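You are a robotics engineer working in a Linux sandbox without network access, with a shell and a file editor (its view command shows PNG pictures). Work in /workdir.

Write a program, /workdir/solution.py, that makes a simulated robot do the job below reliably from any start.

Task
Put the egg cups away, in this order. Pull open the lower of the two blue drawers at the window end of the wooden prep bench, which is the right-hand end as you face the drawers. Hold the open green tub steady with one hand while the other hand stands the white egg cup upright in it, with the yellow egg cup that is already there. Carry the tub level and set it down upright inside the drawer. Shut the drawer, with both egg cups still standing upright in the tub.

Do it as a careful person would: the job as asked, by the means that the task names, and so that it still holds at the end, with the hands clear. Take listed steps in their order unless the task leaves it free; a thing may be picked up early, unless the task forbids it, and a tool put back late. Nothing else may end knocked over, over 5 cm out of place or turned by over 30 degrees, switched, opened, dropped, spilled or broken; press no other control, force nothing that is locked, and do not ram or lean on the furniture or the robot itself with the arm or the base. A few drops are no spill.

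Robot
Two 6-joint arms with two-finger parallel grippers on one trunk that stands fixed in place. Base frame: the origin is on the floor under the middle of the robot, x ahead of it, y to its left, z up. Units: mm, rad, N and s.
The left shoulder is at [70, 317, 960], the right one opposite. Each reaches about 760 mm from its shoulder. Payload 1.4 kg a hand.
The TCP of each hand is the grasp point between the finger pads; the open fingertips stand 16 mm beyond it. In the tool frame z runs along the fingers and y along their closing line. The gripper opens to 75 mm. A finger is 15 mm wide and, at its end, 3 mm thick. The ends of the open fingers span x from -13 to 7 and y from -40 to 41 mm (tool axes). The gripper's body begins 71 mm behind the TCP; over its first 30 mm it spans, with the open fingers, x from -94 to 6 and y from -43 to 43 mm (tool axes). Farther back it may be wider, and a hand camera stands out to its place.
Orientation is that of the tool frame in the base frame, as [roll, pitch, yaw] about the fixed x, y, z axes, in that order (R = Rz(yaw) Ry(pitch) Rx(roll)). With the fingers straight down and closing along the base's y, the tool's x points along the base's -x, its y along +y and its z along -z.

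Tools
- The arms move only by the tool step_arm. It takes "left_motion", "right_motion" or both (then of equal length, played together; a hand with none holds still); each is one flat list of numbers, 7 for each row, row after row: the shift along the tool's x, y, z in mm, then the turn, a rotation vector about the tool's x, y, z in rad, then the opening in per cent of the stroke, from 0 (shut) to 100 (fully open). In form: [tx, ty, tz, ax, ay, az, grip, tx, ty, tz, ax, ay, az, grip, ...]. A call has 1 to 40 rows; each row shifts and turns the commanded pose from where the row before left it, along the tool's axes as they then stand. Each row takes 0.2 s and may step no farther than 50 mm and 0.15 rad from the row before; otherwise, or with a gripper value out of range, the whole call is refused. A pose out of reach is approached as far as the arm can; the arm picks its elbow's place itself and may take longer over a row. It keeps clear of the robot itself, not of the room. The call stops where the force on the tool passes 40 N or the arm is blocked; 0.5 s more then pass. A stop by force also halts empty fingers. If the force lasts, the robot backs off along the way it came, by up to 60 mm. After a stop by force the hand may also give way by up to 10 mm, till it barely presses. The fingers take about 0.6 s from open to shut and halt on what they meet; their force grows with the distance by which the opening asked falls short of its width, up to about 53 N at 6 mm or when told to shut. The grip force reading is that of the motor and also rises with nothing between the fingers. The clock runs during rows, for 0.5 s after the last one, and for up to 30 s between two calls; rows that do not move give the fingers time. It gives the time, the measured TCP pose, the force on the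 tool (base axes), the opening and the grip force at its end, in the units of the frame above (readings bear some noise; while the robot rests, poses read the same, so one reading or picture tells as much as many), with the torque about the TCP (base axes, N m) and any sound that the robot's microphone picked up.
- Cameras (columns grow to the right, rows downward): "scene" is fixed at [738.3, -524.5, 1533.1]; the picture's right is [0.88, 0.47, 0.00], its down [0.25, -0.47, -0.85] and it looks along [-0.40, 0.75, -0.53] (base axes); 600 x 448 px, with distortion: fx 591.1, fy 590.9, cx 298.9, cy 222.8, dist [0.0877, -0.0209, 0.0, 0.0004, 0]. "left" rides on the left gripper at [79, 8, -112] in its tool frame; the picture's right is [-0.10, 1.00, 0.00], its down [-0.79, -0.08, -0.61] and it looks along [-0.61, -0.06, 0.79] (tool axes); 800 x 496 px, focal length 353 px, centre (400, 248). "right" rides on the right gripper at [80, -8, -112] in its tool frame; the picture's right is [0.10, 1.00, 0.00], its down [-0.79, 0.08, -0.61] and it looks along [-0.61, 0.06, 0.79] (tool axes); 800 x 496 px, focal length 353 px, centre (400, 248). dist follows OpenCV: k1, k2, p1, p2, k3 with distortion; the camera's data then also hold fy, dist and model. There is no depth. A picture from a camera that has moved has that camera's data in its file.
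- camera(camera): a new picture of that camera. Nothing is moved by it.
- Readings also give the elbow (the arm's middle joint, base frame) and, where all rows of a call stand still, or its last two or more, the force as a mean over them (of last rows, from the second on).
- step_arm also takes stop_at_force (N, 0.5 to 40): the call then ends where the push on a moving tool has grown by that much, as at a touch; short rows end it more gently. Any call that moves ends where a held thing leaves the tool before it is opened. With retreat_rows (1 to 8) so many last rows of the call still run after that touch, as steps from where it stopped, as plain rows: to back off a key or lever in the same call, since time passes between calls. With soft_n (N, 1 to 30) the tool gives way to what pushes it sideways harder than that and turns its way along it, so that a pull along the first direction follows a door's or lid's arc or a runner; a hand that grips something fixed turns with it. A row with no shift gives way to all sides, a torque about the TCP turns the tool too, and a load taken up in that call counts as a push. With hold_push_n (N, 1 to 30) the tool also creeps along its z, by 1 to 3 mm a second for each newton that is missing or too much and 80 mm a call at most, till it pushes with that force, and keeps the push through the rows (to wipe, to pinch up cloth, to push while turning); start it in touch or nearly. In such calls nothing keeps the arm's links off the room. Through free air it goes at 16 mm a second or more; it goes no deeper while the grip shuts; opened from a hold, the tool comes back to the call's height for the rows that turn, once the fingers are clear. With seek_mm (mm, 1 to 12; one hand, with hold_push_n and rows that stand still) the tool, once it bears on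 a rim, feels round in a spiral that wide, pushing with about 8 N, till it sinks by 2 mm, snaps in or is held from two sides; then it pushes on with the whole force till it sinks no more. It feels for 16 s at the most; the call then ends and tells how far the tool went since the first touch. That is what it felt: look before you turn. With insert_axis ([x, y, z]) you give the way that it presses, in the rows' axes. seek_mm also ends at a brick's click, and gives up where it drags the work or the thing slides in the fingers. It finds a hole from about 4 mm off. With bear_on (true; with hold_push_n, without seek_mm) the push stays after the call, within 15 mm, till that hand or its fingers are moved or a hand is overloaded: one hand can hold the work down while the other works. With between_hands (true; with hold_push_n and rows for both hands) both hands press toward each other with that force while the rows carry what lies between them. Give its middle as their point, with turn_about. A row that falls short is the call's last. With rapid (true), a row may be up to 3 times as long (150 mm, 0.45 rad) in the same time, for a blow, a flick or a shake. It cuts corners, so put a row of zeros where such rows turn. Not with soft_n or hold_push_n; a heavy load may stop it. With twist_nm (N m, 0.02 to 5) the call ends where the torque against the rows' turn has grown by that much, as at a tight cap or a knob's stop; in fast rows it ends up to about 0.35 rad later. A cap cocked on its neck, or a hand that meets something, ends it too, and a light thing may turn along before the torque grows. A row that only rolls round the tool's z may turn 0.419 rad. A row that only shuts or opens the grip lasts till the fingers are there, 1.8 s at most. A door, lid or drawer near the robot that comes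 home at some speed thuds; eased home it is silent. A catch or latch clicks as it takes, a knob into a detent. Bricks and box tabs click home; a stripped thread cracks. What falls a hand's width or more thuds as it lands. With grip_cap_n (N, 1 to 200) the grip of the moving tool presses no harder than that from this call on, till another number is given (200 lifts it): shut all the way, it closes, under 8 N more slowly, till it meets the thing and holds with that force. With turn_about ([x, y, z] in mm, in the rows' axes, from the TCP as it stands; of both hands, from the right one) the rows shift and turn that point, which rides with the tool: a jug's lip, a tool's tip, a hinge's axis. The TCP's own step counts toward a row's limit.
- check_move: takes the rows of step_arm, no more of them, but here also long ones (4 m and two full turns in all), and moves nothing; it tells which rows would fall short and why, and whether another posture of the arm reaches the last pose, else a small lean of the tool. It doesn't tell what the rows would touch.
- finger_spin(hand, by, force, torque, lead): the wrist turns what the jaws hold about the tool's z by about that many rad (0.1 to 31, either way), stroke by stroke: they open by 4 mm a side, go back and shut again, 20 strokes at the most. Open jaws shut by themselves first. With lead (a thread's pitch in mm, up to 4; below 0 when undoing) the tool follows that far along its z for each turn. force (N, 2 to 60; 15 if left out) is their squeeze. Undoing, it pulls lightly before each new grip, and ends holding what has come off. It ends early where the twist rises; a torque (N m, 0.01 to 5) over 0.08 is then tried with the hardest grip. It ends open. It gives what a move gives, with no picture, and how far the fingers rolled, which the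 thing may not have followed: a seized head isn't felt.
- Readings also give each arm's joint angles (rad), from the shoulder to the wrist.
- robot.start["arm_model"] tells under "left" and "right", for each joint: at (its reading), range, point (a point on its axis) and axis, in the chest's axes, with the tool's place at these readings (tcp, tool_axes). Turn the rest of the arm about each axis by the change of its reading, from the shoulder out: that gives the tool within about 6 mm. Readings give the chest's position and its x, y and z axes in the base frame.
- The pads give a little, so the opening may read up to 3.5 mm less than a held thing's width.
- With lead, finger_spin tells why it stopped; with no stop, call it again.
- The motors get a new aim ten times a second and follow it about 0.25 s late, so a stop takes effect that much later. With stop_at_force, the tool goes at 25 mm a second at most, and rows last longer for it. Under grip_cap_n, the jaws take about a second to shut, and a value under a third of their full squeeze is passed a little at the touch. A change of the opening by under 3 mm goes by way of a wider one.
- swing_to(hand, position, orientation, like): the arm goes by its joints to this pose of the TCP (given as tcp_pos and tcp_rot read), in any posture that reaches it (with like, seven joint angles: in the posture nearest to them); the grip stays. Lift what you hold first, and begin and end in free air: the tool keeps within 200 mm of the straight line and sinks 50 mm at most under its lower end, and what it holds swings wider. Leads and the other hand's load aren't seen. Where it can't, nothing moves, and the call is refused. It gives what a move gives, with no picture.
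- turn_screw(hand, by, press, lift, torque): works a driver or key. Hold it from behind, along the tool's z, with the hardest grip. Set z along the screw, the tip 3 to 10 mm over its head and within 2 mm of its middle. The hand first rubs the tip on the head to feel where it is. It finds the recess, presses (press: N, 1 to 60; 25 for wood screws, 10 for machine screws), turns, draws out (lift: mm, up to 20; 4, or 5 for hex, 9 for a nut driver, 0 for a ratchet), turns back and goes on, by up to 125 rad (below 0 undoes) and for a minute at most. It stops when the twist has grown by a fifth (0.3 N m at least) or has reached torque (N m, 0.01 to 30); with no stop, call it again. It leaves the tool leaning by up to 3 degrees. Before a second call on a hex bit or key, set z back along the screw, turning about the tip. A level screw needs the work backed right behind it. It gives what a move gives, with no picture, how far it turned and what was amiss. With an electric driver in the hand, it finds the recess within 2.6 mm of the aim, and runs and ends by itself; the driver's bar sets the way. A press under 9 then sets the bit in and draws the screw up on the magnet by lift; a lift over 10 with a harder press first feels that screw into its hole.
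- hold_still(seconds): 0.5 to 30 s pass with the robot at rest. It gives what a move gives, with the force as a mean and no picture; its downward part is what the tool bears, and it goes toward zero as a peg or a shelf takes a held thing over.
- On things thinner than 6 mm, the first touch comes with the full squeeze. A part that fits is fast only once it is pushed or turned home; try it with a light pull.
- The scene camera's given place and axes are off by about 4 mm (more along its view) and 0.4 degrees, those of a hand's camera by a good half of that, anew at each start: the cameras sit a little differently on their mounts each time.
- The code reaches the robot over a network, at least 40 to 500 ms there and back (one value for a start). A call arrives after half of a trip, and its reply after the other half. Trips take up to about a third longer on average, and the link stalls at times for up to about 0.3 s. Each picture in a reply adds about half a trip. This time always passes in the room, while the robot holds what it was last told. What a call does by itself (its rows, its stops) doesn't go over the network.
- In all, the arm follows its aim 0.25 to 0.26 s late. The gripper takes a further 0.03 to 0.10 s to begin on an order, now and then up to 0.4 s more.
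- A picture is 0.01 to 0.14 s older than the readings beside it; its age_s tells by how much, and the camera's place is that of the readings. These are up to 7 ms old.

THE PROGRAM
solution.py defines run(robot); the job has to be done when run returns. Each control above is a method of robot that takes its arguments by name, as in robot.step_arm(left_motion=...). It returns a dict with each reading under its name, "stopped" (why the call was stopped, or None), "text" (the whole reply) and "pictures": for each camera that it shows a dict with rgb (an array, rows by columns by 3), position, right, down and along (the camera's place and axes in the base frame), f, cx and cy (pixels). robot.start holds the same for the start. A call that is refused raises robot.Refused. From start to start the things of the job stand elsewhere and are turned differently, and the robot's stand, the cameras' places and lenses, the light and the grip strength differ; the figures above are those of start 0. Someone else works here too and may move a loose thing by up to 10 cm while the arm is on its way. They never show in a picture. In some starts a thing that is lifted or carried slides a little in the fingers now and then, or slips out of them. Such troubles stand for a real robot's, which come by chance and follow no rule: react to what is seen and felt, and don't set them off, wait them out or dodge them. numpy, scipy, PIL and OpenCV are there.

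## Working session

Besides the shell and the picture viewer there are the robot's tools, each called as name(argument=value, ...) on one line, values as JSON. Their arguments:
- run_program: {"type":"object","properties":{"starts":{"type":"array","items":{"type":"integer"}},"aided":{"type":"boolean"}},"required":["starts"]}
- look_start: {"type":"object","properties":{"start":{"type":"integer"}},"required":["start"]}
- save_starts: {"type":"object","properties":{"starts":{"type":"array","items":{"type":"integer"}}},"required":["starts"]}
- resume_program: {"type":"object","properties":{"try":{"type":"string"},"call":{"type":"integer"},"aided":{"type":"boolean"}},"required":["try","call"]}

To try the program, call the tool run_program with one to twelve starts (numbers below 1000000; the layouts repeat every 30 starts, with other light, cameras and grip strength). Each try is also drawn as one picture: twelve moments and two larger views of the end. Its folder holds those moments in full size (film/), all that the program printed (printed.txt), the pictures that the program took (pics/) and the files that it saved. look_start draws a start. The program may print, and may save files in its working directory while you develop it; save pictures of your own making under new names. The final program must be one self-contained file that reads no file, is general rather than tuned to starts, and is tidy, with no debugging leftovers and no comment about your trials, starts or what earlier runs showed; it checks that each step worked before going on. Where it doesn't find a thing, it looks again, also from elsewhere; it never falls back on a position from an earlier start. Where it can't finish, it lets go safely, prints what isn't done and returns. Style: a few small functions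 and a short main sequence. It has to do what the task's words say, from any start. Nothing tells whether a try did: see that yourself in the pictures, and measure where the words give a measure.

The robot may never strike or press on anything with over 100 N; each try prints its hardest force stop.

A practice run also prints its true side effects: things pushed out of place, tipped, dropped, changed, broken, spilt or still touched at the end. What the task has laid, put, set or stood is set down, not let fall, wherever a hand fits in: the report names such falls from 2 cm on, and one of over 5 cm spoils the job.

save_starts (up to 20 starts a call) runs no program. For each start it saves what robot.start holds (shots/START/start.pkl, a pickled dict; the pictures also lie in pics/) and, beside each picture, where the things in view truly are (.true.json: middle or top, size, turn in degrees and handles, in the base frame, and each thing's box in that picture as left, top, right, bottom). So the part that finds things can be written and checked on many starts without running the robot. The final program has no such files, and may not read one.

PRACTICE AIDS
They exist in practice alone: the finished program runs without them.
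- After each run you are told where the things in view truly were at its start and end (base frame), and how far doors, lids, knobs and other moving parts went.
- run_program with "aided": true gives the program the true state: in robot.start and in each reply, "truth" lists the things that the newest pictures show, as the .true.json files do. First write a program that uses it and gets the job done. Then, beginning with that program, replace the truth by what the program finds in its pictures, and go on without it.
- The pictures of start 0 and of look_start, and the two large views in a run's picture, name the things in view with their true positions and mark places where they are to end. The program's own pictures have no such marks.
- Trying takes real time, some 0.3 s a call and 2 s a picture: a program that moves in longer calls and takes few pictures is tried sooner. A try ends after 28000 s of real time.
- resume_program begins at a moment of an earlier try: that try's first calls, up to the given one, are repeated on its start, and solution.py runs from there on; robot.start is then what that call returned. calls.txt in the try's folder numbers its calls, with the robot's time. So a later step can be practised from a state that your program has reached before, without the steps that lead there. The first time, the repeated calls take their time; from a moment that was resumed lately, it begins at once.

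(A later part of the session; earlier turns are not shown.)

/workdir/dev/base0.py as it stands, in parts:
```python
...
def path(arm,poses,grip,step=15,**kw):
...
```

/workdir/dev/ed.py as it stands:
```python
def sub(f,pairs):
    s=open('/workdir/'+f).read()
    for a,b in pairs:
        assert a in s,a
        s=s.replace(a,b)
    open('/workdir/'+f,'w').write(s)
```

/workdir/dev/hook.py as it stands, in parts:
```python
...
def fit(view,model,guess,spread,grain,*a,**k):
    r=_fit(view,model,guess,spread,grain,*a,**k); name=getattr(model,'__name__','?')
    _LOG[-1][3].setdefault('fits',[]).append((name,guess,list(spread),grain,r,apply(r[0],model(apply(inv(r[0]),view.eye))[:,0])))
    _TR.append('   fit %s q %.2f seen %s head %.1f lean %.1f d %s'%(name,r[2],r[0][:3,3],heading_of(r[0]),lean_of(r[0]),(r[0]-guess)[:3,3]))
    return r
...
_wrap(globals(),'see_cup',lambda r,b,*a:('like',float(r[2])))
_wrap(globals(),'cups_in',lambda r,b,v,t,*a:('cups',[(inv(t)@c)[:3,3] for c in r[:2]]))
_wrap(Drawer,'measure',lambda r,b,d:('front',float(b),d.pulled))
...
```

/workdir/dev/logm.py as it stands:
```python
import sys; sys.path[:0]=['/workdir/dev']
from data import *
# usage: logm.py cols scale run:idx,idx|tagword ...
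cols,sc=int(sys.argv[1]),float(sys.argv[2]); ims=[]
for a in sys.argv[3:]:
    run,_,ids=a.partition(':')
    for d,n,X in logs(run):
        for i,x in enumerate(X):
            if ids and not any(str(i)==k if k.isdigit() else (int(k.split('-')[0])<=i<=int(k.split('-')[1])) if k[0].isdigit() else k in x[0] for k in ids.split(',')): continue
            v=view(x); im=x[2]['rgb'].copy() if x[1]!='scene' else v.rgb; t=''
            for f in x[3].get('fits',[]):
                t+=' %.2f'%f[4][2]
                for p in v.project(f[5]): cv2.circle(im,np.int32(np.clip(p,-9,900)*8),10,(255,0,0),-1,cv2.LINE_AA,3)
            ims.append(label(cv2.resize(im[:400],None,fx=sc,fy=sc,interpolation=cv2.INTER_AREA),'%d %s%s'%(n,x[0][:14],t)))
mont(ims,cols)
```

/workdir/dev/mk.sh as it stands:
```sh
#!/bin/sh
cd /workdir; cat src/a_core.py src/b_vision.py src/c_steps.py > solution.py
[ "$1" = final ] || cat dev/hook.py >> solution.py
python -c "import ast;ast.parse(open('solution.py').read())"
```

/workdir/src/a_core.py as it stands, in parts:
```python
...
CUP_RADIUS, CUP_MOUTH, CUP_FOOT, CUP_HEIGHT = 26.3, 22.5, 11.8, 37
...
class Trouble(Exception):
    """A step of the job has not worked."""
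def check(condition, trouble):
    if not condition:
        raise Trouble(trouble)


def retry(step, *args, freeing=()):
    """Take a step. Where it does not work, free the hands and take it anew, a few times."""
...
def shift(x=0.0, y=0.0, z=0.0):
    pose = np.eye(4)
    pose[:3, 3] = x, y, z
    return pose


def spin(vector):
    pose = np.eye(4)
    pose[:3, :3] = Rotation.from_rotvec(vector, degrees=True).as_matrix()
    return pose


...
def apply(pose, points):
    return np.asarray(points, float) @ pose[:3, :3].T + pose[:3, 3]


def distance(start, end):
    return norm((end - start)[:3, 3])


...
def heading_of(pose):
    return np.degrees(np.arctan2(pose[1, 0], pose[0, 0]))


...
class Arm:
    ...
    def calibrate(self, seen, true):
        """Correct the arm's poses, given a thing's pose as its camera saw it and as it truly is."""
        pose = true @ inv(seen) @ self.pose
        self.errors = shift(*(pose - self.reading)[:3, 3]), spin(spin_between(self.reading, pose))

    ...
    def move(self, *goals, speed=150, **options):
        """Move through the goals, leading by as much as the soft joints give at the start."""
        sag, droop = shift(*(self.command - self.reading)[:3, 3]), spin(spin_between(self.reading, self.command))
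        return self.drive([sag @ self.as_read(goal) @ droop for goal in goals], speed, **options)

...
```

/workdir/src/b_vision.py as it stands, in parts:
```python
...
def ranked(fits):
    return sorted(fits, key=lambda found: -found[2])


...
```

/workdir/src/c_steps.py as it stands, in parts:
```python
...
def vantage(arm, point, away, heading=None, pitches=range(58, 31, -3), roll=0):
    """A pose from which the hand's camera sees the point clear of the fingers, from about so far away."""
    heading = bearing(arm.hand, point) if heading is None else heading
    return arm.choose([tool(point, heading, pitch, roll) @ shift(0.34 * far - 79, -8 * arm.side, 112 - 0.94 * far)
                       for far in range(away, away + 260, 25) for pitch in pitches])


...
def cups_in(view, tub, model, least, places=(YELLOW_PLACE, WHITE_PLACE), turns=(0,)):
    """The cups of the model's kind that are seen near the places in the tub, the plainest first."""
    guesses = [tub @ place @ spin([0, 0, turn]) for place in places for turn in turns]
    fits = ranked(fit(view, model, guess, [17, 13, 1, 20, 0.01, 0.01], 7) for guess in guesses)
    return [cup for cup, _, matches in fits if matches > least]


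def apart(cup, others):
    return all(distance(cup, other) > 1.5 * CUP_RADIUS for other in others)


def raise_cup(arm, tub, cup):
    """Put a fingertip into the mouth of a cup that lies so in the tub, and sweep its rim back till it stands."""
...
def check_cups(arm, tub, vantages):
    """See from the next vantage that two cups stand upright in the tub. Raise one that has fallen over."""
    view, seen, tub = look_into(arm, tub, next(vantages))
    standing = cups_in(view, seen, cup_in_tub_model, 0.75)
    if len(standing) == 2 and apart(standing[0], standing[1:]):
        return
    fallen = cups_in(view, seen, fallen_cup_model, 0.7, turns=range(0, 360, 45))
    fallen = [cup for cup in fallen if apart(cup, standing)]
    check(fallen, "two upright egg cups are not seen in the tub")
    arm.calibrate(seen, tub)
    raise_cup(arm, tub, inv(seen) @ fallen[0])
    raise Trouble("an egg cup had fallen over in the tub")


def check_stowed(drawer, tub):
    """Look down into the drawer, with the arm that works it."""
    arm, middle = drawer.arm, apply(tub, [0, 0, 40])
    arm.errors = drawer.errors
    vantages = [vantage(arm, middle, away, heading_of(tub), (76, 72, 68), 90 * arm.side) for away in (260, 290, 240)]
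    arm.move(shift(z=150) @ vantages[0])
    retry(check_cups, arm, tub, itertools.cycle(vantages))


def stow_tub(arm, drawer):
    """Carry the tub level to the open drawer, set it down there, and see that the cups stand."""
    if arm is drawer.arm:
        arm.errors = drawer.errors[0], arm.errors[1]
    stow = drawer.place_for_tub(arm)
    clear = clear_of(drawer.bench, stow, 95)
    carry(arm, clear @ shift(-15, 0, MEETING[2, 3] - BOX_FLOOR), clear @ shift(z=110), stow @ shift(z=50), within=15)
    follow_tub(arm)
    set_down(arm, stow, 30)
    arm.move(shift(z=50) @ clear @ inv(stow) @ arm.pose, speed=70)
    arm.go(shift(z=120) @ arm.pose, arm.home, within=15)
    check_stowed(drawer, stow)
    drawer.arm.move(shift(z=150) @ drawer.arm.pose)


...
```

resume_program(try="041_start1025", call=91, aided=true)

```text
start 1025: the program ran to its end; ended at 297 s after 17 calls; force stops 0; side effects: egg cup tipped; picture: runs/042_start1025/film.png
truly, at the start (base frame, mm): fourth lower bench drawer from the left middle [610.0, 467.0, 619.0], slid to 0.0 (shut 0.0, open 405.0); egg cup middle [447.0, 564.0, 898.0], turned 121.0 degrees; laundry pod tub middle [495.0, 382.0, 907.0], turned 135.0 degrees; pod tub top [495.0, 382.0, 884.0], turned 135.0 degrees; third upper bench drawer from the left middle [304.0, 775.0, 754.0], slid to 0.0 (shut 0.0, open 405.0); egg middle [486.0, 723.0, 913.0], turned -39.0 degrees; third lower bench drawer from the left middle [303.0, 774.0, 619.0], slid to -0.0 (shut 0.0, open 405.0); orange half middle [413.0, 849.0, 911.0], turned 135.0 degrees; egg middle [536.0, 673.0, 913.0], turned -37.0 degrees; egg cup middle [523.0, 375.0, 902.0], turned 135.0 degrees; orange half middle [344.0, 917.0,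 911.0], turned 135.0 degrees; egg middle [525.0, 761.0, 913.0], turned -30.0 degrees; egg tray middle [552.0, 735.0, 888.0], turned 135.0 degrees; small board middle [403.0, 912.0, 887.0], turned 135.0 degrees; juice glass middle [247.0, 984.0, 928.0], turned 135.0 degrees
truly, at the end (base frame, mm): fourth lower bench drawer from the left middle [350.0, 208.0, 619.0], slid to 367.4 (shut 0.0, open 405.0); egg cup middle [383.0, 261.0, 620.0], turned 56.0 degrees; laundry pod tub middle [417.0, 234.0, 625.0], turned 133.0 degrees; pod tub top [417.0, 234.0, 602.0], turned 133.0 degrees; fourth lower bench drawer from the left top [390.0, 247.0, 598.0], turned -45.0 degrees; egg cup middle [450.0, 227.0, 622.0], turned 157.0 degrees; fourth upper bench drawer from the left middle [611.0, 468.0, 754.0], slid to 0.0 (shut 0.0, open 405.0)
truly, parts that move: fourth lower bench drawer from the left slides from 0 (shut) to 405 (open) mm: 0 at the start, 0 to 367.5 on the way, 367.4 at the end; third upper bench drawer from the left slides from 0 (shut) to 405 (open) mm: 0 at the start, 0 to 0 on the way, 0 at the end; third lower bench drawer from the left slides from 0 (shut) to 405 (open) mm: -0 at the start, -0 to -0 on the way, -0 at the end; fourth upper bench drawer from the left slides from 0 (shut) to 405 (open) mm: 0 at the start, 0 to 0 on the way, 0 at the end
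polar 19 az 134 stand 0.73 fallen 1.00 dir 83 | polar 8 az 174 stand 0.95 fallen 0.79 dir -133 |
polar 16 az 138 stand 0.68 fallen 1.00 dir 82 | polar 7 az -162 stand 0.96 fallen 0.79 dir -116 |
polar 24 az 122 stand 0.84 fallen 1.00 dir 81 | polar 10 az 135 stand 0.93 fallen 0.76 dir -162 |
polar 27 az 118 stand 0.84 fallen 1.00 dir 81 | polar 14 az 122 stand 1.00 fallen 0.73 dir 153 |
polar 17 az 157 stand 0.62 fallen 1.00 dir 84 | polar 13 az -148 stand 0.88 fallen 0.73 dir -81 |
polar 20 az -169 stand 0.56 fallen 1.00 dir 82 | polar 22 az -129 stand 1.00 fallen 0.82 dir -124 |
polar 17 az -177 stand 0.58 fallen 0.97 dir 81 | polar 18 az -130 stand 1.00 fallen 0.67 dir -103 |
polar 14 az 153 stand 0.66 fallen 1.00 dir 83 | polar 11 az -136 stand 0.84 fallen 0.75 dir -105 |
```

```bash
cd /workdir && cat dev/ht.py; echo ------; cat dev/hs.py; echo -----; cat dev/ed.py; cat runs/035_start151/calls.txt | head -3; tail -40 runs/035_start151/solution.py
```

```text
def run(robot):
    drawer,tub=setup(robot); arm=drawer.arm; rng=np.random.default_rng(SEED)
    for k in range(ROUNDS):
        arm.errors=drawer.errors
        view, seen, tub = look_into(arm, tub, vantage(arm,apply(tub,[0,0,40]),260,heading_of(tub),(76, 72, 68),90 * arm.side))
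        cups=[(inv(seen)@c)[:3,3] for c in cups_in(view, seen, cup_in_tub_model, 0.8)]
        if len(cups)<2: print('not two'); break
        cups.sort(key=lambda c:c[1]); arm.calibrate(seen,tub)
        i=int(k%3==2); c=cups[i]; o=cups[1-i]
        for _ in range(300):
            a=rng.uniform(0,360); d=np.array([np.cos(np.radians(a)),np.sin(np.radians(a)),0]); q=c+28*d
            if abs(q[0])<36 and abs(q[1])<60 and norm(q-o)>52 and q[1]*c[1]>0: break
        start,mid,end=(tool(apply(tub,c+x*d+[0,0,z]),heading_of(tub),62-(c+x*d)[0]/4,90*arm.side)@shift(z=-16) for x,z in ((12,33),(20,22),(36,16)))
        arm.grip(2); arm.go(shift(z=40)@start,speed=60); arm.go(start,speed=40,within=3); arm.move(mid,end,speed=30); arm.move(shift(z=60)@arm.pose,speed=50)
        n=len(_LOG)
        try: check_stowed(drawer,tub); res='ok'
        except Trouble as t: res=str(t)
        print('round',k,'cup',i,'dir %d'%a,res,[[t['tilt'] for t in x[3]['truth'] if t['name']=='egg cup'] for x in _LOG[n:]])
        if res!='ok': break
------

S={'bench': [[0.9992146950678207, 0.039623139205794765, 0.0, 483.944480098497], [-0.03962313920579476, 0.9992146950678207, 0.0, -158.05786052411997], [0.0, 0.0, 0.9999999999999999, 0.0], [0.0, 0.0, 0.0, 1.0]], 'de': [[[1.0, 0.0, 0.0, -9.186202316649712], [0.0, 1.0, 0.0, -11.98092721201209], [0.0, 0.0, 1.0, -0.6394745566589108], [0.0, 0.0, 0.0, 1.0]], [[0.9995205232692274, 0.020078868257976643, 0.023570375751963857, 0.0], [-0.01963977529170267, 0.999631946193174, -0.018715004048592023, 0.0], [-0.023937476686179203, 0.018243113756324838, 0.9995469903963358, 0.0], [0.0, 0.0, 0.0, 1.0]]], 'stow': [[0.9992146950678207, 0.039623139205794765, 0.0, 428.7073767962192], [-0.03962313920579476, 0.9992146950678207, 0.0, -180.88712102151555], [0.0, 0.0, 0.9999999999999999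, 597.9999999999999], [0.0, 0.0, 0.0, 1.0]], 'pulled': 304.58}
def setup(robot):
    A=np.array
    r=robot.step_arm(left_motion=[0,0,0,0,0,0,100])
    robot.start=r
    arms=left,right=Arm(robot,"left"),Arm(robot,"right")
    for a in arms: a.opening=a.width
    drawer=Drawer(arms,A(S['bench'])); drawer.errors=tuple(A(S['de'])); drawer.pulled=S['pulled']; drawer.bar_limit=265
    drawer.arm.errors=drawer.errors
    return drawer,A(S['stow'])
-----
def sub(f,pairs):
    s=open('/workdir/'+f).read()
    for a,b in pairs:
        assert a in s,a
        s=s.replace(a,b)
    open('/workdir/'+f,'w').write(s)
1 3.2 s step_arm
2 6.4 s step_arm
3 6.7 s camera
# ---- development wrapper
import pickle as _pk, sys as _sys, builtins as _b
_LOG=[]; _run=run; _TR=[]; _print=_b.print; _fit=fit
np.set_printoptions(precision=1,suppress=True,linewidth=200)
def _fmt(a): return ' '.join('%.2f'%x if isinstance(x,(float,np.floating)) else _fmt(x) if isinstance(x,list) else str(x) for x in a)
def print(*a):
    _TR.append('>> '+_fmt(a))
    if _sys._getframe(1).f_code.co_name in('run','retry'): _print(_fmt(a))
def fit(view,model,guess,spread,grain,*a,**k):
    r=_fit(view,model,guess,spread,grain,*a,**k); name=getattr(model,'__name__','?')
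    _LOG[-1][3].setdefault('fits',[]).append((name,guess,list(spread),grain,r,apply(r[0],model(apply(inv(r[0]),view.eye))[:,0])))
    _TR.append('   fit %s q %.2f seen %s head %.1f lean %.1f d %s'%(name,r[2],r[0][:3,3],heading_of(r[0]),lean_of(r[0]),(r[0]-guess)[:3,3]))
    return r
class _Spy:
    def __init__(s,r): s.r=r; s.start=r.start; s.Refused=r.Refused; s.last=r.start; s.truth=r.start.get('truth'); s.n=0
    def __getattr__(s,name):
        f=getattr(s.r,name)
        def g(**kw):
            fr=_sys._getframe(1); st=[]
            while fr and fr.f_code.co_name!='run': st.append(fr.f_code.co_name); fr=fr.f_back
            r=f(**kw); s.truth=r.get('truth',s.truth); s.n+=1
            arm=_sys._getframe(1).f_locals.get('self')
            if name=='camera':
                corr=arm.pose@inv(arm.reading) if isinstance(arm,Arm) else np.eye(4)
                _LOG.append(('%d:%s'%(len(_LOG),'<'.join(st[1:3])),kw['camera'],r['pictures'][kw['camera']],dict(truth=s.truth,corr=corr,last={k:v for k,v in s.last.items() if k not in('pictures','left','right','scene','truth')})))
                tr=' '.join('%s%s t%s y%s'%(t['name'][:3],[round(c) for c in t['centre']],t.get('tilt'),t.get('yaw')) for t in r.get('truth') or [] if t['name'] in('egg cup','laundry pod tub'))
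                _TR.append('  #%d [pic %d %s] %s'%(s.n,len(_LOG)-1,kw['camera'],tr))
            elif name!='check_move':
                s.last=r; h='left' if 'left_motion' in kw else 'right'; lag=''
                if isinstance(arm,Arm): lag=str(np.round(np.array(r[h+'_tcp_pos'])-arm.command[:3,3],1))
                extra=[l for l in r['text'].split('\n') if not l.startswith(('left_','right_','clock','chest','left joints','right joints'))]
                _TR.append(_fmt(['  #%d %.1f %s %s'%(s.n,r['clock'],h[0],'<'.join([x for x in st[1:] if x not in('move',)][:3])),np.array(r[h+'_tcp_pos']).round().astype(int),'lag',lag,'w',str(r[h+'_gripper_width']),r['stopped'] or '',*extra]))
            return r
        return g
def run(robot):
    try: _run(_Spy(robot))
    finally:
        for x in _LOG:
            x[2]['rgb']=cv2.imencode('.png',x[2]['rgb'])[1]
        _pk.dump(_LOG,open('log.pkl','wb')); open('trace.txt','w').write('\n'.join(_TR)+'\n')
```

```bash
cd /workdir && python - <<'E'
import sys; sys.path.insert(0,'dev')
from ed import sub
sub('src/c_steps.py',[
('''    """The cups of the model's kind that are seen near the places in the tub, the plainest first."""
    guesses = [tub @ place @ spin([0, 0, turn]) for place in places for turn in turns]
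    fits = ranked(fit(view, model, guess, [17, 13, 1, 20, 0.01, 0.01], 7) for guess in guesses)
    return [cup for cup, _, matches in fits if matches > least]


def apart(cup, others):
    return all(distance(cup, other) > 1.5 * CUP_RADIUS for other in others)
''','''    """The cups of the model's kind that are seen near the places in the tub, and how well, the plainest first."""
    guesses = [tub @ place @ spin([0, 0, turn]) for place in places for turn in turns]
    fits = ranked(fit(view, model, guess, [17, 13, 1, 20, 0.01, 0.01], 7) for guess in guesses)
    return [(cup, matches) for cup, _, matches in fits if matches > least]


def apart(cup, other):
    return distance(cup, other) > 1.5 * CUP_RADIUS
'''),
('''    if len(standing) == 2 and apart(standing[0], standing[1:]):
        return
    fallen = cups_in(view, seen, fallen_cup_model, 0.7, turns=range(0, 360, 45))
    fallen = [cup for cup in fallen if apart(cup, standing)]
    check(fallen, "two upright egg cups are not seen in the tub")
    arm.calibrate(seen, tub)
    raise_cup(arm, tub, inv(seen) @ fallen[0])
    raise Trouble("an egg cup had fallen over in the tub")
''','''    for cup, matches in cups_in(view, seen, fallen_cup_model, 0.85, turns=range(0, 360, 45)):
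        if all(apart(cup, other) or rival < matches - 0.1 for other, rival in standing):
            arm.calibrate(seen, tub)
            raise_cup(arm, tub, inv(seen) @ cup)
            raise Trouble("an egg cup had fallen over in the tub")
    check(len(standing) == 2 and apart(standing[0][0], standing[1][0]), "two upright egg cups are not seen in the tub")
'''),
('''    """Look down into the drawer, with the arm that works it."""
    arm, middle = drawer.arm, apply(tub, [0, 0, 40])
    arm.errors = drawer.errors
    vantages = [vantage(arm, middle, away, heading_of(tub), (76, 72, 68), 90 * arm.side) for away in (260, 290, 240)]
    arm.move(shift(z=150) @ vantages[0])
    retry(check_cups, arm, tub, itertools.cycle(vantages))
''','''    """Look into the drawer with the arm that works it: steeply, since from aslant a fallen cup may seem to stand."""
    arm, middle = drawer.arm, tub @ shift(z=40)
    arm.errors = drawer.errors
    slant = vantage(arm, middle[:3, 3], 260, heading_of(tub), (76, 72, 68), 90 * arm.side)
    vantages = [middle @ spin([lean * arm.side, 0, 0]) @ inv(middle) @ slant for lean in (18, 10, 14)]
    arm.move(shift(z=150) @ slant)
    retry(check_cups, arm, tub, itertools.cycle(vantages))
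    arm.move(shift(z=150) @ slant)
'''),
('''    check_stowed(drawer, stow)
    drawer.arm.move(shift(z=150) @ drawer.arm.pose)
''','''    check_stowed(drawer, stow)
'''),
])
sub('dev/hook.py',[("[(inv(t)@c)[:3,3] for c in r[:2]]","[[(inv(t)@c)[:3,3],float(m)] for c,m in r[:2]]")])
E
sh dev/mk.sh; awk 'length>120' src/*.py; cat dev/sum.py
```

```text
import sys,glob,re
# compact summary of runs
for d in sorted(glob.glob('/workdir/runs/'+sys.argv[1])):
    try: T=open(d+'/trace.txt').read().split('\n')
    except FileNotFoundError: continue
    o=[]; ev=[]
    for l in T:
        if (m:=re.match(r"\s+fit (\w+)_model q (\S+)",l)) and m[1] in("bench","panel") and float(m[2])>.7: pass
        elif m: o.append(m[1][0]+('y' if 'in_tub' in m[1] else '')+m[2][2:].replace('00','++') if m[2][0]=='1' else m[1][0]+('y' if 'in_tub' in m[1] else '')+m[2][2:])
        elif l.startswith('>> pulled'): o.append('P'+l.split()[2].split('.')[0])
        elif l.startswith('>> like'): o.append('L'+l.split()[-1][:3])
        elif l.startswith('>> pitch'): o.append('p'+l.split()[2])
        elif l.startswith('>> cups'): o.append(re.sub(r'\s+',' ',re.sub(r'\.\d*','',' '.join(re.findall(r'\[[^]]*\]',l)))).replace('[ ','[').replace(' ]',']'))
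        elif l.startswith('>> front'): o.append('F%+.0f'%(float(l.split()[3])-float(l.split()[2])))
        elif l.startswith('>> down'): o.append('D%+.0f'%float(l.rstrip(']').split()[-1]))
        elif l.startswith('>> slid'): o.append('S'+l.split()[2].split('.')[0])
        elif l.startswith('>> handle'): o.append('H'+l.split()[3])
        elif l.startswith('>> spare'): o.append('p'+l.split()[3][:2])
        elif l.startswith(('>> Try','>> Not','>> Stop')): o.append('<<'+l[3:]+'>>')
        n=l.split()[0] if l.strip() else ''
        if 'leant' in l: ev.append(n+' '+re.search(r'the (\w+ \w+) leant on something, up to (\d+)',l).expand(r'\1 leant \2'))
        if 'out of reach' in l and '(row' in l: ev.append(n+' short:'+l.split()[3].split('<')[-2 if '<' in l.split()[3] else 0]+':'+re.search(r'\(row \d+: ([^;]*)',l)[1][-22:])
        if 'stopped in' in l and 'as was asked' not in l: ev.append(n+' STOP '+l.split()[3])
        if m:=re.search(r'heard: (\w+)',l):
            ev.append(n+' '+m[1])
    tl=[max(map(int,re.findall(r'lau\[[^]]*\] t(\d+)',l))) for l in T if 'lau[' in l]; tc=[max(map(int,re.findall(r'egg\[[^]]*\] t(\d+)',l))) for l in T if 'egg[' in l]
    print(d.split('/')[-1],' '.join(o),'| tilt',max(tl,default=-1),max(tc,default=-1),'|','; '.join(ev[:8]))
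```

run_program(starts=[1025,151,191], aided=true)

```text
start 1025: the program ran to its end; ended at 317 s after 120 calls; force stops 0; side effects: none; picture: runs/043_start1025/film.png
truly, at the start (base frame, mm): fourth lower bench drawer from the left middle [610.0, 467.0, 619.0], slid to 0.0 (shut 0.0, open 405.0); egg cup middle [447.0, 564.0, 898.0], turned 121.0 degrees; laundry pod tub middle [495.0, 382.0, 907.0], turned 135.0 degrees; pod tub top [495.0, 382.0, 884.0], turned 135.0 degrees; third upper bench drawer from the left middle [304.0, 775.0, 754.0], slid to 0.0 (shut 0.0, open 405.0); egg middle [486.0, 723.0, 913.0], turned -39.0 degrees; third lower bench drawer from the left middle [303.0, 774.0, 619.0], slid to -0.0 (shut 0.0, open 405.0); orange half middle [413.0, 849.0, 911.0], turned 135.0 degrees; egg middle [536.0, 673.0, 913.0], turned -37.0 degrees; egg cup middle [523.0, 375.0, 902.0], turned 135.0 degrees; orange half middle [344.0, 917.0, 911.0], turned 135.0 degrees; egg middle [525.0, 761.0, 913.0], turned -30.0 degrees; egg tray middle [552.0, 735.0, 888.0], turned 135.0 degrees; small board middle [403.0, 912.0, 887.0], turned 135.0 degrees; juice glass middle [247.0, 984.0, 928.0], turned 135.0 degrees
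truly, at the end (base frame, mm): fourth lower bench drawer from the left middle [610.0, 467.0, 619.0], slid to -0.0 (shut 0.0, open 405.0); water measure middle [604.0, 612.0, 918.0], turned 135.0 degrees; egg middle [536.0, 673.0, 913.0], turned -37.0 degrees; fourth upper bench drawer from the left middle [611.0, 468.0, 754.0], slid to 0.0 (shut 0.0, open 405.0)
truly, parts that move: fourth lower bench drawer from the left slides from 0 (shut) to 405 (open) mm: 0 at the start, 0 to 366.9 on the way, -0 at the end; third upper bench drawer from the left slides from 0 (shut) to 405 (open) mm: 0 at the start, 0 to 0 on the way, 0 at the end; third lower bench drawer from the left slides from 0 (shut) to 405 (open) mm: -0 at the start, -0 to -0 on the way, -0 at the end; fourth upper bench drawer from the left slides from 0 (shut) to 405 (open) mm: 0 at the start, 0 to 0 on the way, 0 at the end

start 151: the program ran to its end; ended at 263 s after 109 calls; force stops 0; side effects: none; picture: runs/043_start151/film.png
truly, at the start (base frame, mm): fourth lower bench drawer from the left middle [712.0, -151.0, 619.0], slid to 0.0 (shut 0.0, open 405.0); egg cup middle [534.0, 141.0, 898.0], turned -120.0 degrees; laundry pod tub middle [570.0, -130.0, 907.0], turned 90.0 degrees; pod tub top [570.0, -130.0, 884.0], turned 90.0 degrees; egg cup middle [585.0, -155.0, 902.0], turned 90.0 degrees; third upper bench drawer from the left middle [713.0, 283.0, 754.0], slid to 0.0 (shut 0.0, open 405.0); fourth upper bench drawer from the left middle [713.0, -151.0, 754.0], slid to 0.0 (shut 0.0, open 405.0); third lower bench drawer from the left middle [712.0, 283.0, 619.0], slid to -0.0 (shut 0.0, open 405.0); orange half middle [842.0, 258.0, 911.0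], turned 90.0 degrees; egg middle [805.0, 117.0, 913.0], turned -84.0 degrees
truly, at the end (base frame, mm): fourth lower bench drawer from the left middle [712.0, -151.0, 619.0], slid to -0.0 (shut 0.0, open 405.0); egg cup middle [731.0, -123.0, 620.0], turned 173.0 degrees; laundry pod tub middle [733.0, -169.0, 625.0], turned 89.0 degrees
truly, parts that move: fourth lower bench drawer from the left slides from 0 (shut) to 405 (open) mm: 0 at the start, 0 to 297.2 on the way, -0 at the end; third upper bench drawer from the left slides from 0 (shut) to 405 (open) mm: 0 at the start, 0 to 0 on the way, 0 at the end; fourth upper bench drawer from the left slides from 0 (shut) to 405 (open) mm: 0 at the start, 0 to 0 on the way, 0 at the end; third lower bench drawer from the left slides from 0 (shut) to 405 (open) mm: -0 at the start, -0 to -0 on the way, -0 at the end

start 191: the program ran to its end; ended at 249 s after 106 calls; force stops 0; side effects: egg cup tipped; picture: runs/043_start191/film.png
truly, at the start (base frame, mm): fourth lower bench drawer from the left middle [681.0, 467.0, 619.0], slid to 0.0 (shut 0.0, open 405.0); egg cup middle [458.0, 583.0, 898.0], turned 92.0 degrees; laundry pod tub middle [566.0, 382.0, 907.0], turned 135.0 degrees; pod tub top [566.0, 382.0, 884.0], turned 135.0 degrees; third upper bench drawer from the left middle [374.0, 775.0, 754.0], slid to 0.0 (shut 0.0, open 405.0); third lower bench drawer from the left middle [374.0, 774.0, 619.0], slid to -0.0 (shut 0.0, open 405.0); egg middle [557.0, 723.0, 913.0], turned -39.0 degrees; orange half middle [484.0, 849.0, 911.0], turned 135.0 degrees
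truly, at the end (base frame, mm): fourth lower bench drawer from the left middle [413.0, 199.0, 619.0], slid to 379.3 (shut 0.0, open 405.0); egg cup middle [445.0, 646.0, 898.0], turned 97.0 degrees; laundry pod tub middle [464.0, 220.0, 625.0], turned 133.0 degrees; fourth lower bench drawer from the left top [452.0, 239.0, 598.0], turned -45.0 degrees
truly, parts that move: fourth lower bench drawer from the left slides from 0 (shut) to 405 (open) mm: 0 at the start, 0 to 379.3 on the way, 379.3 at the end; third upper bench drawer from the left slides from 0 (shut) to 405 (open) mm: 0 at the start, 0 to 0 on the way, 0 at the end; third lower bench drawer from the left slides from 0 (shut) to 405 (open) mm: -0 at the start, -0 to -0 on the way, -0 at the end; fourth upper bench drawer from the left slides from 0 (shut) to 405 (open) mm: 0 at the start, 0 to 0 on the way, 0 at the end
Trying again: the white egg cup is not where it was
Trying again: the white egg cup is not where it was
Trying again: the white egg cup is not where it was
Trying again: the white egg cup is not where it was
Stopped: the white egg cup is not where it was. Not done: standing the egg cup in the tub, stowing the tub, shutting the drawer.
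```

```bash
cd /workdir && python dev/sum.py '043*'; python dev/sum.py '037_start191'; grep -n "pic \|like\|>> \|fit cup" runs/043_start191/trace.txt | cut -c1-170 | sed -n 1,120p
```

```text
043_start1025 P310 F-0 P364 t94 t96 t96 t95 t98 t81 S-0 t95 S-1 t89 t89 t89 t88 t87 S5 t91 t91 c85 L1.5 c74 L1.5 c74 L1.2 t83 t83 t92 t91 cy96 [-3 44 4] t92 S4 t++ t++ cy98 cy94 [15 -27 4] [-1 42 4] f57 f59 f71 f80 f82 f72 f72 f83 f57 f58 f44 f60 f61 f74 f59 f72  F+1 P256 F-5 b94 P0 | tilt 2 2 | #114 click
043_start151 P246 F-1 P302 t++ t97 t98 t88 t86 t96 S-2 t91 S-2 t86 t84 c67 L1.2 c66 L1.2 c75 L1.0 t82 t82 t86 t86 cy91 [-2 46 4] t94 S-3 t97 t++ cy97 cy++ [-2 45 4] [16 -26 4] f34 f64 f67 f68 f79 f75 f74 f71 f60 f50 f48 f68 f79 f65 f62 f67  F+1 P197 F-3 b95 P0 | tilt 2 2 | #103 click
043_start191 P366 F-3 P381 t99 t99 t99 t++ t++ t92 S-0 t86 S6 t89 t89 t89 t89 t88 S3 t92 t91 c75 L1.4 c21 L0.0 <<Trying again: the white egg cup is not where it was>> t86 t86 c74 L1.2 c39 L0.3 <<Trying again: the white egg cup is not where it was>> t87 t84 c66 L1.1 c39 L0.3 <<Trying again: the white egg cup is not where it was>> t90 t85 c74 L1.1 c38 L0.3 <<Trying again: the white egg cup is not where it was>> t85 t85 c64 L1.1 c38 L0.3 <<Stopped: the white egg cup is not where it was. Not done: standing the egg cup in the tub, stowing the tub, shutting the drawer.>> | tilt 14 74 | #105 short:go:the arm is stretched
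037_start191 P364 F-3 P382 t99 t98 t98 t++ t++ t98 S-2 t89 S-2 t91 t92 t93 t93 t98 S5 t93 t91 c88 L1.6 c82 L1.6 c76 L1.3 t83 t83 t88 t88 cy76 [-4 50 4] t++ S6 t99 t++ cy++ cy95 [16 -25 4] [-3 52 4] F-1 P307 F-7 b96 P0 | tilt 4 4 | #25 short:retry:(1 is at the shoulder); #110 short:retry:(1 is at the shoulder); #119 click
3:  #3 [pic 0 left] egg[458, 583, 898] t0 y92.0 lau[566, 382, 907] t0 y135.0 egg[594, 375, 902] t0 y135.0
5:  #4 [pic 1 right] egg[458, 583, 898] t0 y92.0 lau[566, 382, 907] t0 y135.0 egg[594, 375, 902] t0 y135.0
8:  #6 [pic 2 left] egg[458, 583, 898] t0 y92.0 lau[566, 382, 907] t0 y135.0 egg[594, 375, 902] t0 y135.0
11:  #8 [pic 3 left] egg[458, 583, 898] t0 y92.0 lau[566, 382, 907] t0 y135.0 egg[594, 375, 902] t0 y135.0
20:>> pulled 366.50
22:  #17 [pic 4 left] egg[458, 583, 898] t0 y92.0 lau[566, 382, 907] t0 y135.0 egg[594, 375, 902] t0 y135.0
24:>> front 366.50 363.26
33:>> pulled 381.40
35:  #27 [pic 5 scene] egg[458, 583, 898] t0 y92.0 lau[566, 382, 907] t0 y135.0 egg[594, 375, 902] t0 y135.0
38:  #29 [pic 6 left] egg[458, 583, 898] t0 y92.0 lau[566, 382, 907] t0 y135.0 egg[594, 375, 902] t0 y135.0
42:  #31 [pic 7 left] egg[458, 583, 898] t0 y92.0 lau[566, 382, 907] t0 y135.0 egg[594, 375, 902] t0 y135.0
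50:  #37 [pic 8 left] egg[458, 583, 898] t0 y92.0 lau[565, 382, 929] t0 y134.0 egg[593, 374, 924] t0 y134.0
52:>> slid -0.60
55:  #40 [pic 9 left] egg[458, 583, 898] t0 y92.0 lau[453, 47, 923] t7 y95.0 egg[434, -10, 916] t66 y58.0
57:>> slid 6.46
61:  #44 [pic 10 right] egg[458, 583, 898] t0 y92.0 lau[447, 50, 928] t6 y95.0 egg[428, -6, 921] t66 y58.0
66:  #47 [pic 11 right] egg[458, 583, 898] t0 y92.0 lau[447, 50, 929] t6 y95.0 egg[428, -6, 921] t66 y58.0
80:  #59 [pic 12 right] egg[458, 583, 898] t0 y92.0 lau[448, 6, 829] t14 y130.0 egg[465, -51, 821] t74 y97.0
82:>> slid 3.51
84:  #61 [pic 13 left] egg[458, 583, 898] t0 y92.0 lau[448, 6, 829] t14 y130.0 egg[465, -51, 821] t74 y97.0
88:  #63 [pic 14 left] egg[458, 583, 898] t0 y92.0 lau[448, 6, 829] t14 y130.0 egg[465, -51, 822] t74 y97.0
89:   fit cup_model q 0.75 seen [468.6 559.  878.2] head -0.0 lean 0.3 d [ 5.5  3.8 -1.8]
90:>> like 1.44
92:  #65 [pic 15 left] egg[446, 643, 898] t0 y98.0 lau[448, 6, 829] t14 y130.0 egg[465, -51, 822] t74 y97.0
93:   fit cup_model q 0.21 seen [454.6 603.7 886.2] head -0.0 lean 0.9 d [-14.2  43.5   6.2]
94:>> like 0.00
95:>> Trying again: the white egg cup is not where it was
98:  #68 [pic 16 left] egg[445, 646, 898] t0 y97.0 lau[448, 6, 829] t14 y130.0 egg[466, -51, 822] t74 y97.0
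102:  #70 [pic 17 left] egg[445, 646, 898] t0 y97.0 lau[448, 6, 829] t14 y130.0 egg[466, -51, 822] t74 y97.0
103:   fit cup_model q 0.74 seen [415.2 900.2 877.9] head 0.0 lean 0.2 d [ 8.7  1.9 -2.1]
104:>> like 1.20
107:  #73 [pic 18 left] egg[445, 646, 898] t0 y97.0 lau[448, 6, 829] t14 y130.0 egg[466, -51, 822] t74 y97.0
108:   fit cup_model q 0.39 seen [389.6 893.9 871.8] head 0.0 lean 1.1 d [-25.8  -7.   -8.2]
109:>> like 0.39
110:>> Trying again: the white egg cup is not where it was
113:  #76 [pic 19 left] egg[445, 646, 898] t0 y97.0 lau[448, 5, 830] t14 y130.0 egg[466, -51, 822] t74 y97.0
117:  #78 [pic 20 left] egg[445, 646, 898] t0 y97.0 lau[448, 5, 830] t14 y130.0 egg[466, -51, 822] t74 y97.0
118:   fit cup_model q 0.66 seen [405.4 891.1 880.6] head -0.0 lean 0.1 d [ 1.2 -0.9  0.6]
119:>> like 1.13
121:  #80 [pic 21 left] egg[445, 646, 898] t0 y97.0 lau[449, 5, 830] t14 y130.0 egg[466, -51, 822] t74 y97.0
122:   fit cup_model q 0.39 seen [387.9 885.5 874.2] head -0.0 lean 0.8 d [-17.2  -5.8  -5.8]
123:>> like 0.39
124:>> Trying again: the white egg cup is not where it was
127:  #83 [pic 22 left] egg[445, 646, 898] t0 y97.0 lau[449, 5, 830] t14 y130.0 egg[466, -51, 822] t74 y97.0
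131:  #85 [pic 23 left] egg[445, 646, 898] t0 y97.0 lau[449, 5, 830] t14 y130.0 egg[466, -51, 822] t74 y97.0
132:   fit cup_model q 0.74 seen [410.1 895.  877.7] head 0.0 lean 0.2 d [ 8.   0.8 -2.3]
133:>> like 1.19
136:  #88 [pic 24 left] egg[445, 646, 898] t0 y97.0 lau[449, 5, 830] t14 y130.0 egg[466, -51, 822] t74 y97.0
137:   fit cup_model q 0.38 seen [387.8 887.9 872.8] head 0.0 lean 1.0 d [-22.5  -7.9  -7.2]
138:>> like 0.38
139:>> Trying again: the white egg cup is not where it was
142:  #91 [pic 25 left] egg[445, 646, 898] t0 y97.0 lau[449, 5, 830] t14 y130.0 egg[466, -51, 822] t74 y97.0
146:  #93 [pic 26 left] egg[445, 646, 898] t0 y97.0 lau[449, 5, 830] t14 y130.0 egg[466, -51, 822] t74 y97.0
147:   fit cup_model q 0.64 seen [405.7 894.6 879. ] head 0.0 lean 0.1 d [-2.7  2.7 -1. ]
148:>> like 1.12
150:  #95 [pic 27 left] egg[445, 646, 898] t0 y97.0 lau[449, 5, 830] t14 y130.0 egg[466, -51, 822] t74 y97.0
151:   fit cup_model q 0.38 seen [387.7 888.7 872.9] head -0.0 lean 0.9 d [-18.6  -6.2  -7.1]
152:>> like 0.38
153:>> Stopped: the white egg cup is not where it was. Not done: standing the egg cup in the tub, stowing the tub, shutting the drawer.
```

View /workdir/runs/043_start191/film.png

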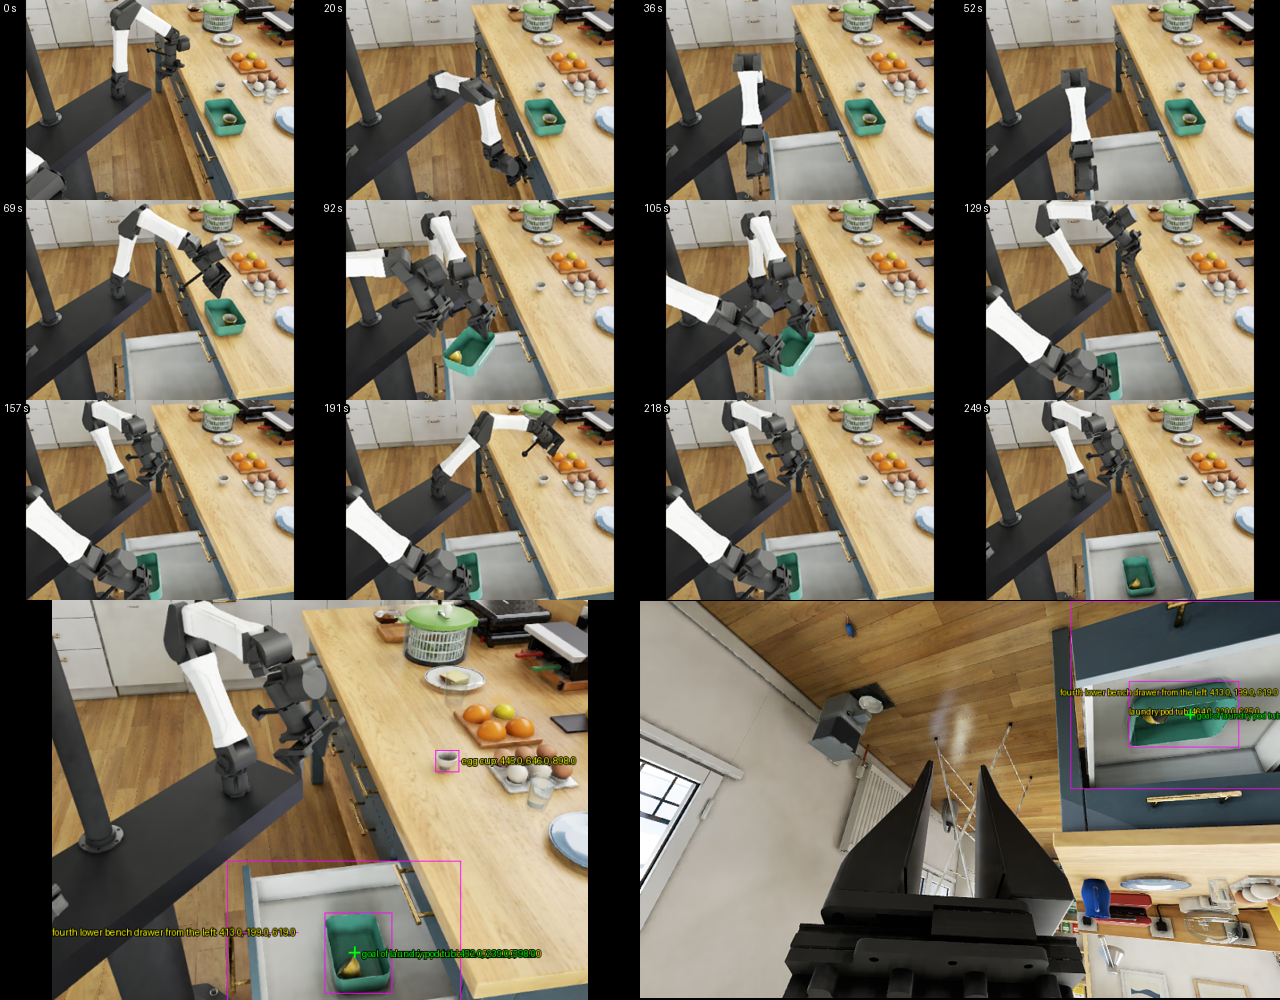

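```bash
cd /workdir && python dev/logm.py 3 0.66 '043_start191:8-19'; sed -n 44,104p runs/043_start191/trace.txt | cut -c1-190
```

```text
   fit tub_model q 1.00 seen [558.9 376.3 882.7] head 44.9 lean 0.2 d [-1.8  0.1  2.7]
  #32 73.0 l go<pinch_tub<fetch_tub [508 443 900] lag [-3.7 -2.7  1.4] w 30.4 
  #33 74.0 l go<pinch_tub<fetch_tub [512 444 902] lag [-2.2 -1.7  1.3] w 30.4 
  #34 75.6 l grip<take_up<pinch_tub [513 444 903] lag [-1.8 -1.6  1.8] w 2.5 
  #35 77.3 l go<carry<fetch_tub [507 443 911] lag [ -7.3  -2.6 -15. ] w 2.5 
  #36 78.3 l go<carry<fetch_tub [512 445 926] lag [ -7.3  -2.2 -16.4] w 2.5 
  #37 [pic 8 left] egg[458, 583, 898] t0 y92.0 lau[565, 382, 929] t0 y134.0 egg[593, 374, 924] t0 y134.0
   fit tub_model q 0.92 seen [561.4 374.  903.8] head 44.1 lean 0.8 d [ 1.  -2.6  0.6]
>> slid -0.60
  #38 84.5 l go<carry<fetch_tub [452 140 937] lag [-7.9  7.1 -6.5] w 2.5 
  #39 85.4 l go<carry<fetch_tub [454 128 927] lag [-6.5  4.5 -6.6] w 2.5 
  #40 [pic 9 left] egg[458, 583, 898] t0 y92.0 lau[453, 47, 923] t7 y95.0 egg[434, -10, 916] t66 y58.0
   fit tub_model q 0.86 seen [453.1  34.8 898.4] head 4.5 lean 5.4 d [ 2.4 -2.6 -6.5]
>> slid 6.46
  #41 87.1 l go<carry<hand_over [451 131 928] lag [ -5.1   2.4 -12.2] w 2.5 
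  #42 88.0 l go<carry<hand_over [448 133 933] lag [ -6.6   2.4 -13.2] w 2.5 
  #43 91.7 r go<pinch_tub<hand_over [ 367  -22 1032] lag [-0.2 -1.7 -0.1] w 30.0 
  #44 [pic 10 right] egg[458, 583, 898] t0 y92.0 lau[447, 50, 928] t6 y95.0 egg[428, -6, 921] t66 y58.0
   fit tub_model q 0.89 seen [451.5  47.9 910.7] head 4.6 lean 7.5 d [3.6 7.6 7.2]
   fit tub_model q 0.89 seen [451.6  47.9 910.4] head 4.7 lean 7.3 d [3.7 7.7 6.8]
  #45 94.7 r go<pinch_tub<hand_over [433 -33 973] lag [-0.6  2.8 -4.1] w 30.0 
  #46 95.7 r go<pinch_tub<hand_over [434 -36 977] lag [-0.9  3.8 -3.9] w 30.0 
  #47 [pic 11 right] egg[458, 583, 898] t0 y92.0 lau[447, 50, 929] t6 y95.0 egg[428, -6, 921] t66 y58.0
   fit tub_model q 0.89 seen [455.6  40.2 912.4] head 5.3 lean 3.3 d [ 7.7 -0.   8.9]
   fit tub_model q 0.89 seen [455.7  40.2 912.4] head 5.3 lean 3.3 d [ 7.8 -0.   8.9]
  #48 99.5 r go<pinch_tub<hand_over [459 -36 933] lag [-0.8  1.3  6.3] w 30.0 
  #49 101.3 r go<pinch_tub<hand_over [462 -33 927] lag [ 1.9  2.  10.6] w 30.0 
  #50 102.3 r go<pinch_tub<hand_over [462 -33 924] lag [ 4.8  3.2 12.1] w 30.0 
  #51 103.3 r go<pinch_tub<hand_over [460 -33 923] lag [ 6.4  4.2 12.5] w 30.0 
  #52 104.8 r grip<take_up<pinch_tub [460 -31 923] lag [ 5.6  6.2 12.4] w 2.2 
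  #53 106.4 l grip<hand_over<fetch_tub [450 132 935] lag [ -5.    1.8 -10.7] w 30.5 
  #54 109.6 l hand_over<fetch_tub<retry [ 410  130 1046] lag [ 0.4 -0.7 -7.7] w 30.5 
  #55 112.6 l go<hand_over<fetch_tub [ 300  329 1042] lag [ 2.6 -0.8  0.2] w 30.5 
  #56 117.4 r go<carry<fetch_tub [500 -59 828] lag [-1.8 -0.6  1.5] w 2.2 
  #57 118.3 r go<carry<fetch_tub [504 -53 833] lag [-5.1 -1.5 -4.1] w 2.2 
  #58 119.3 r go<carry<fetch_tub [507 -53 835] lag [-5.4 -2.1 -7.5] w 2.2 
  #59 [pic 12 right] egg[458, 583, 898] t0 y92.0 lau[448, 6, 829] t14 y130.0 egg[465, -51, 821] t74 y97.0
   fit tub_model q 0.88 seen [450.8   4.8 808.2] head 39.6 lean 5.9 d [ 1.   5.3 -3.5]
>> slid 3.51
  #60 123.7 l go<stand_cup<retry [383  62 934] lag [-4.   3.8 -0.4] w 75.0 
  #61 [pic 13 left] egg[458, 583, 898] t0 y92.0 lau[448, 6, 829] t14 y130.0 egg[465, -51, 821] t74 y97.0
   fit tub_model q 0.92 seen [447.5  -3.8 801.7] head 38.2 lean 11.1 d [ -2.3  -3.3 -10. ]
   fit tub_model q 0.91 seen [447.5  -3.8 801.6] head 38.1 lean 11.0 d [ -2.3  -3.4 -10.1]
  #62 128.8 l go<find_cup<fetch_cup [ 276  433 1057] lag [-0.6 -1.8 -3.3] w 75.0 
  #63 [pic 14 left] egg[458, 583, 898] t0 y92.0 lau[448, 6, 829] t14 y130.0 egg[465, -51, 822] t74 y97.0
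   fit cup_model q 0.75 seen [468.6 559.  878.2] head -0.0 lean 0.3 d [ 5.5  3.8 -1.8]
>> like 1.44
  #64 132.4 l go<sight_cup<fetch_cup [420 524 977] lag [-4.9 -3.6 -0.1] w 75.0 
  #65 [pic 15 left] egg[446, 643, 898] t0 y98.0 lau[448, 6, 829] t14 y130.0 egg[465, -51, 822] t74 y97.0
   fit cup_model q 0.21 seen [454.6 603.7 886.2] head -0.0 lean 0.9 d [-14.2  43.5   6.2]
>> like 0.00
>> Trying again: the white egg cup is not where it was
  #66 136.3 l go<free<retry [ 281  316 1021] lag [ 2.1 -1.   0.6] w 75.0 
  #67 140.0 l go<stand_cup<retry [362  48 919] lag [-1.6  4.  -0.9] w 75.0 
  #68 [pic 16 left] egg[445, 646, 898] t0 y97.0 lau[448, 6, 829] t14 y130.0 egg[466, -51, 822] t74 y97.0
   fit tub_model q 0.86 seen [454.8   2.4 806.1] head 41.0 lean 1.8 d [ 5.   2.9 -5.6]
   fit tub_model q 0.86 seen [455.    2.2 805.9] head 41.1 lean 1.8 d [ 5.2  2.7 -5.7]
  #69 145.3 l go<find_cup<fetch_cup [ 274  431 1054] lag [-1.4 -2.1 -1.5] w 75.0 
  #70 [pic 17 left] egg[445, 646, 898] t0 y97.0 lau[448, 6, 829] t14 y130.0 egg[466, -51, 822] t74 y97.0
   fit cup_model q 0.74 seen [415.2 900.2 877.9] head 0.0 lean 0.2 d [ 8.7  1.9 -2.1]
>> like 1.20
```

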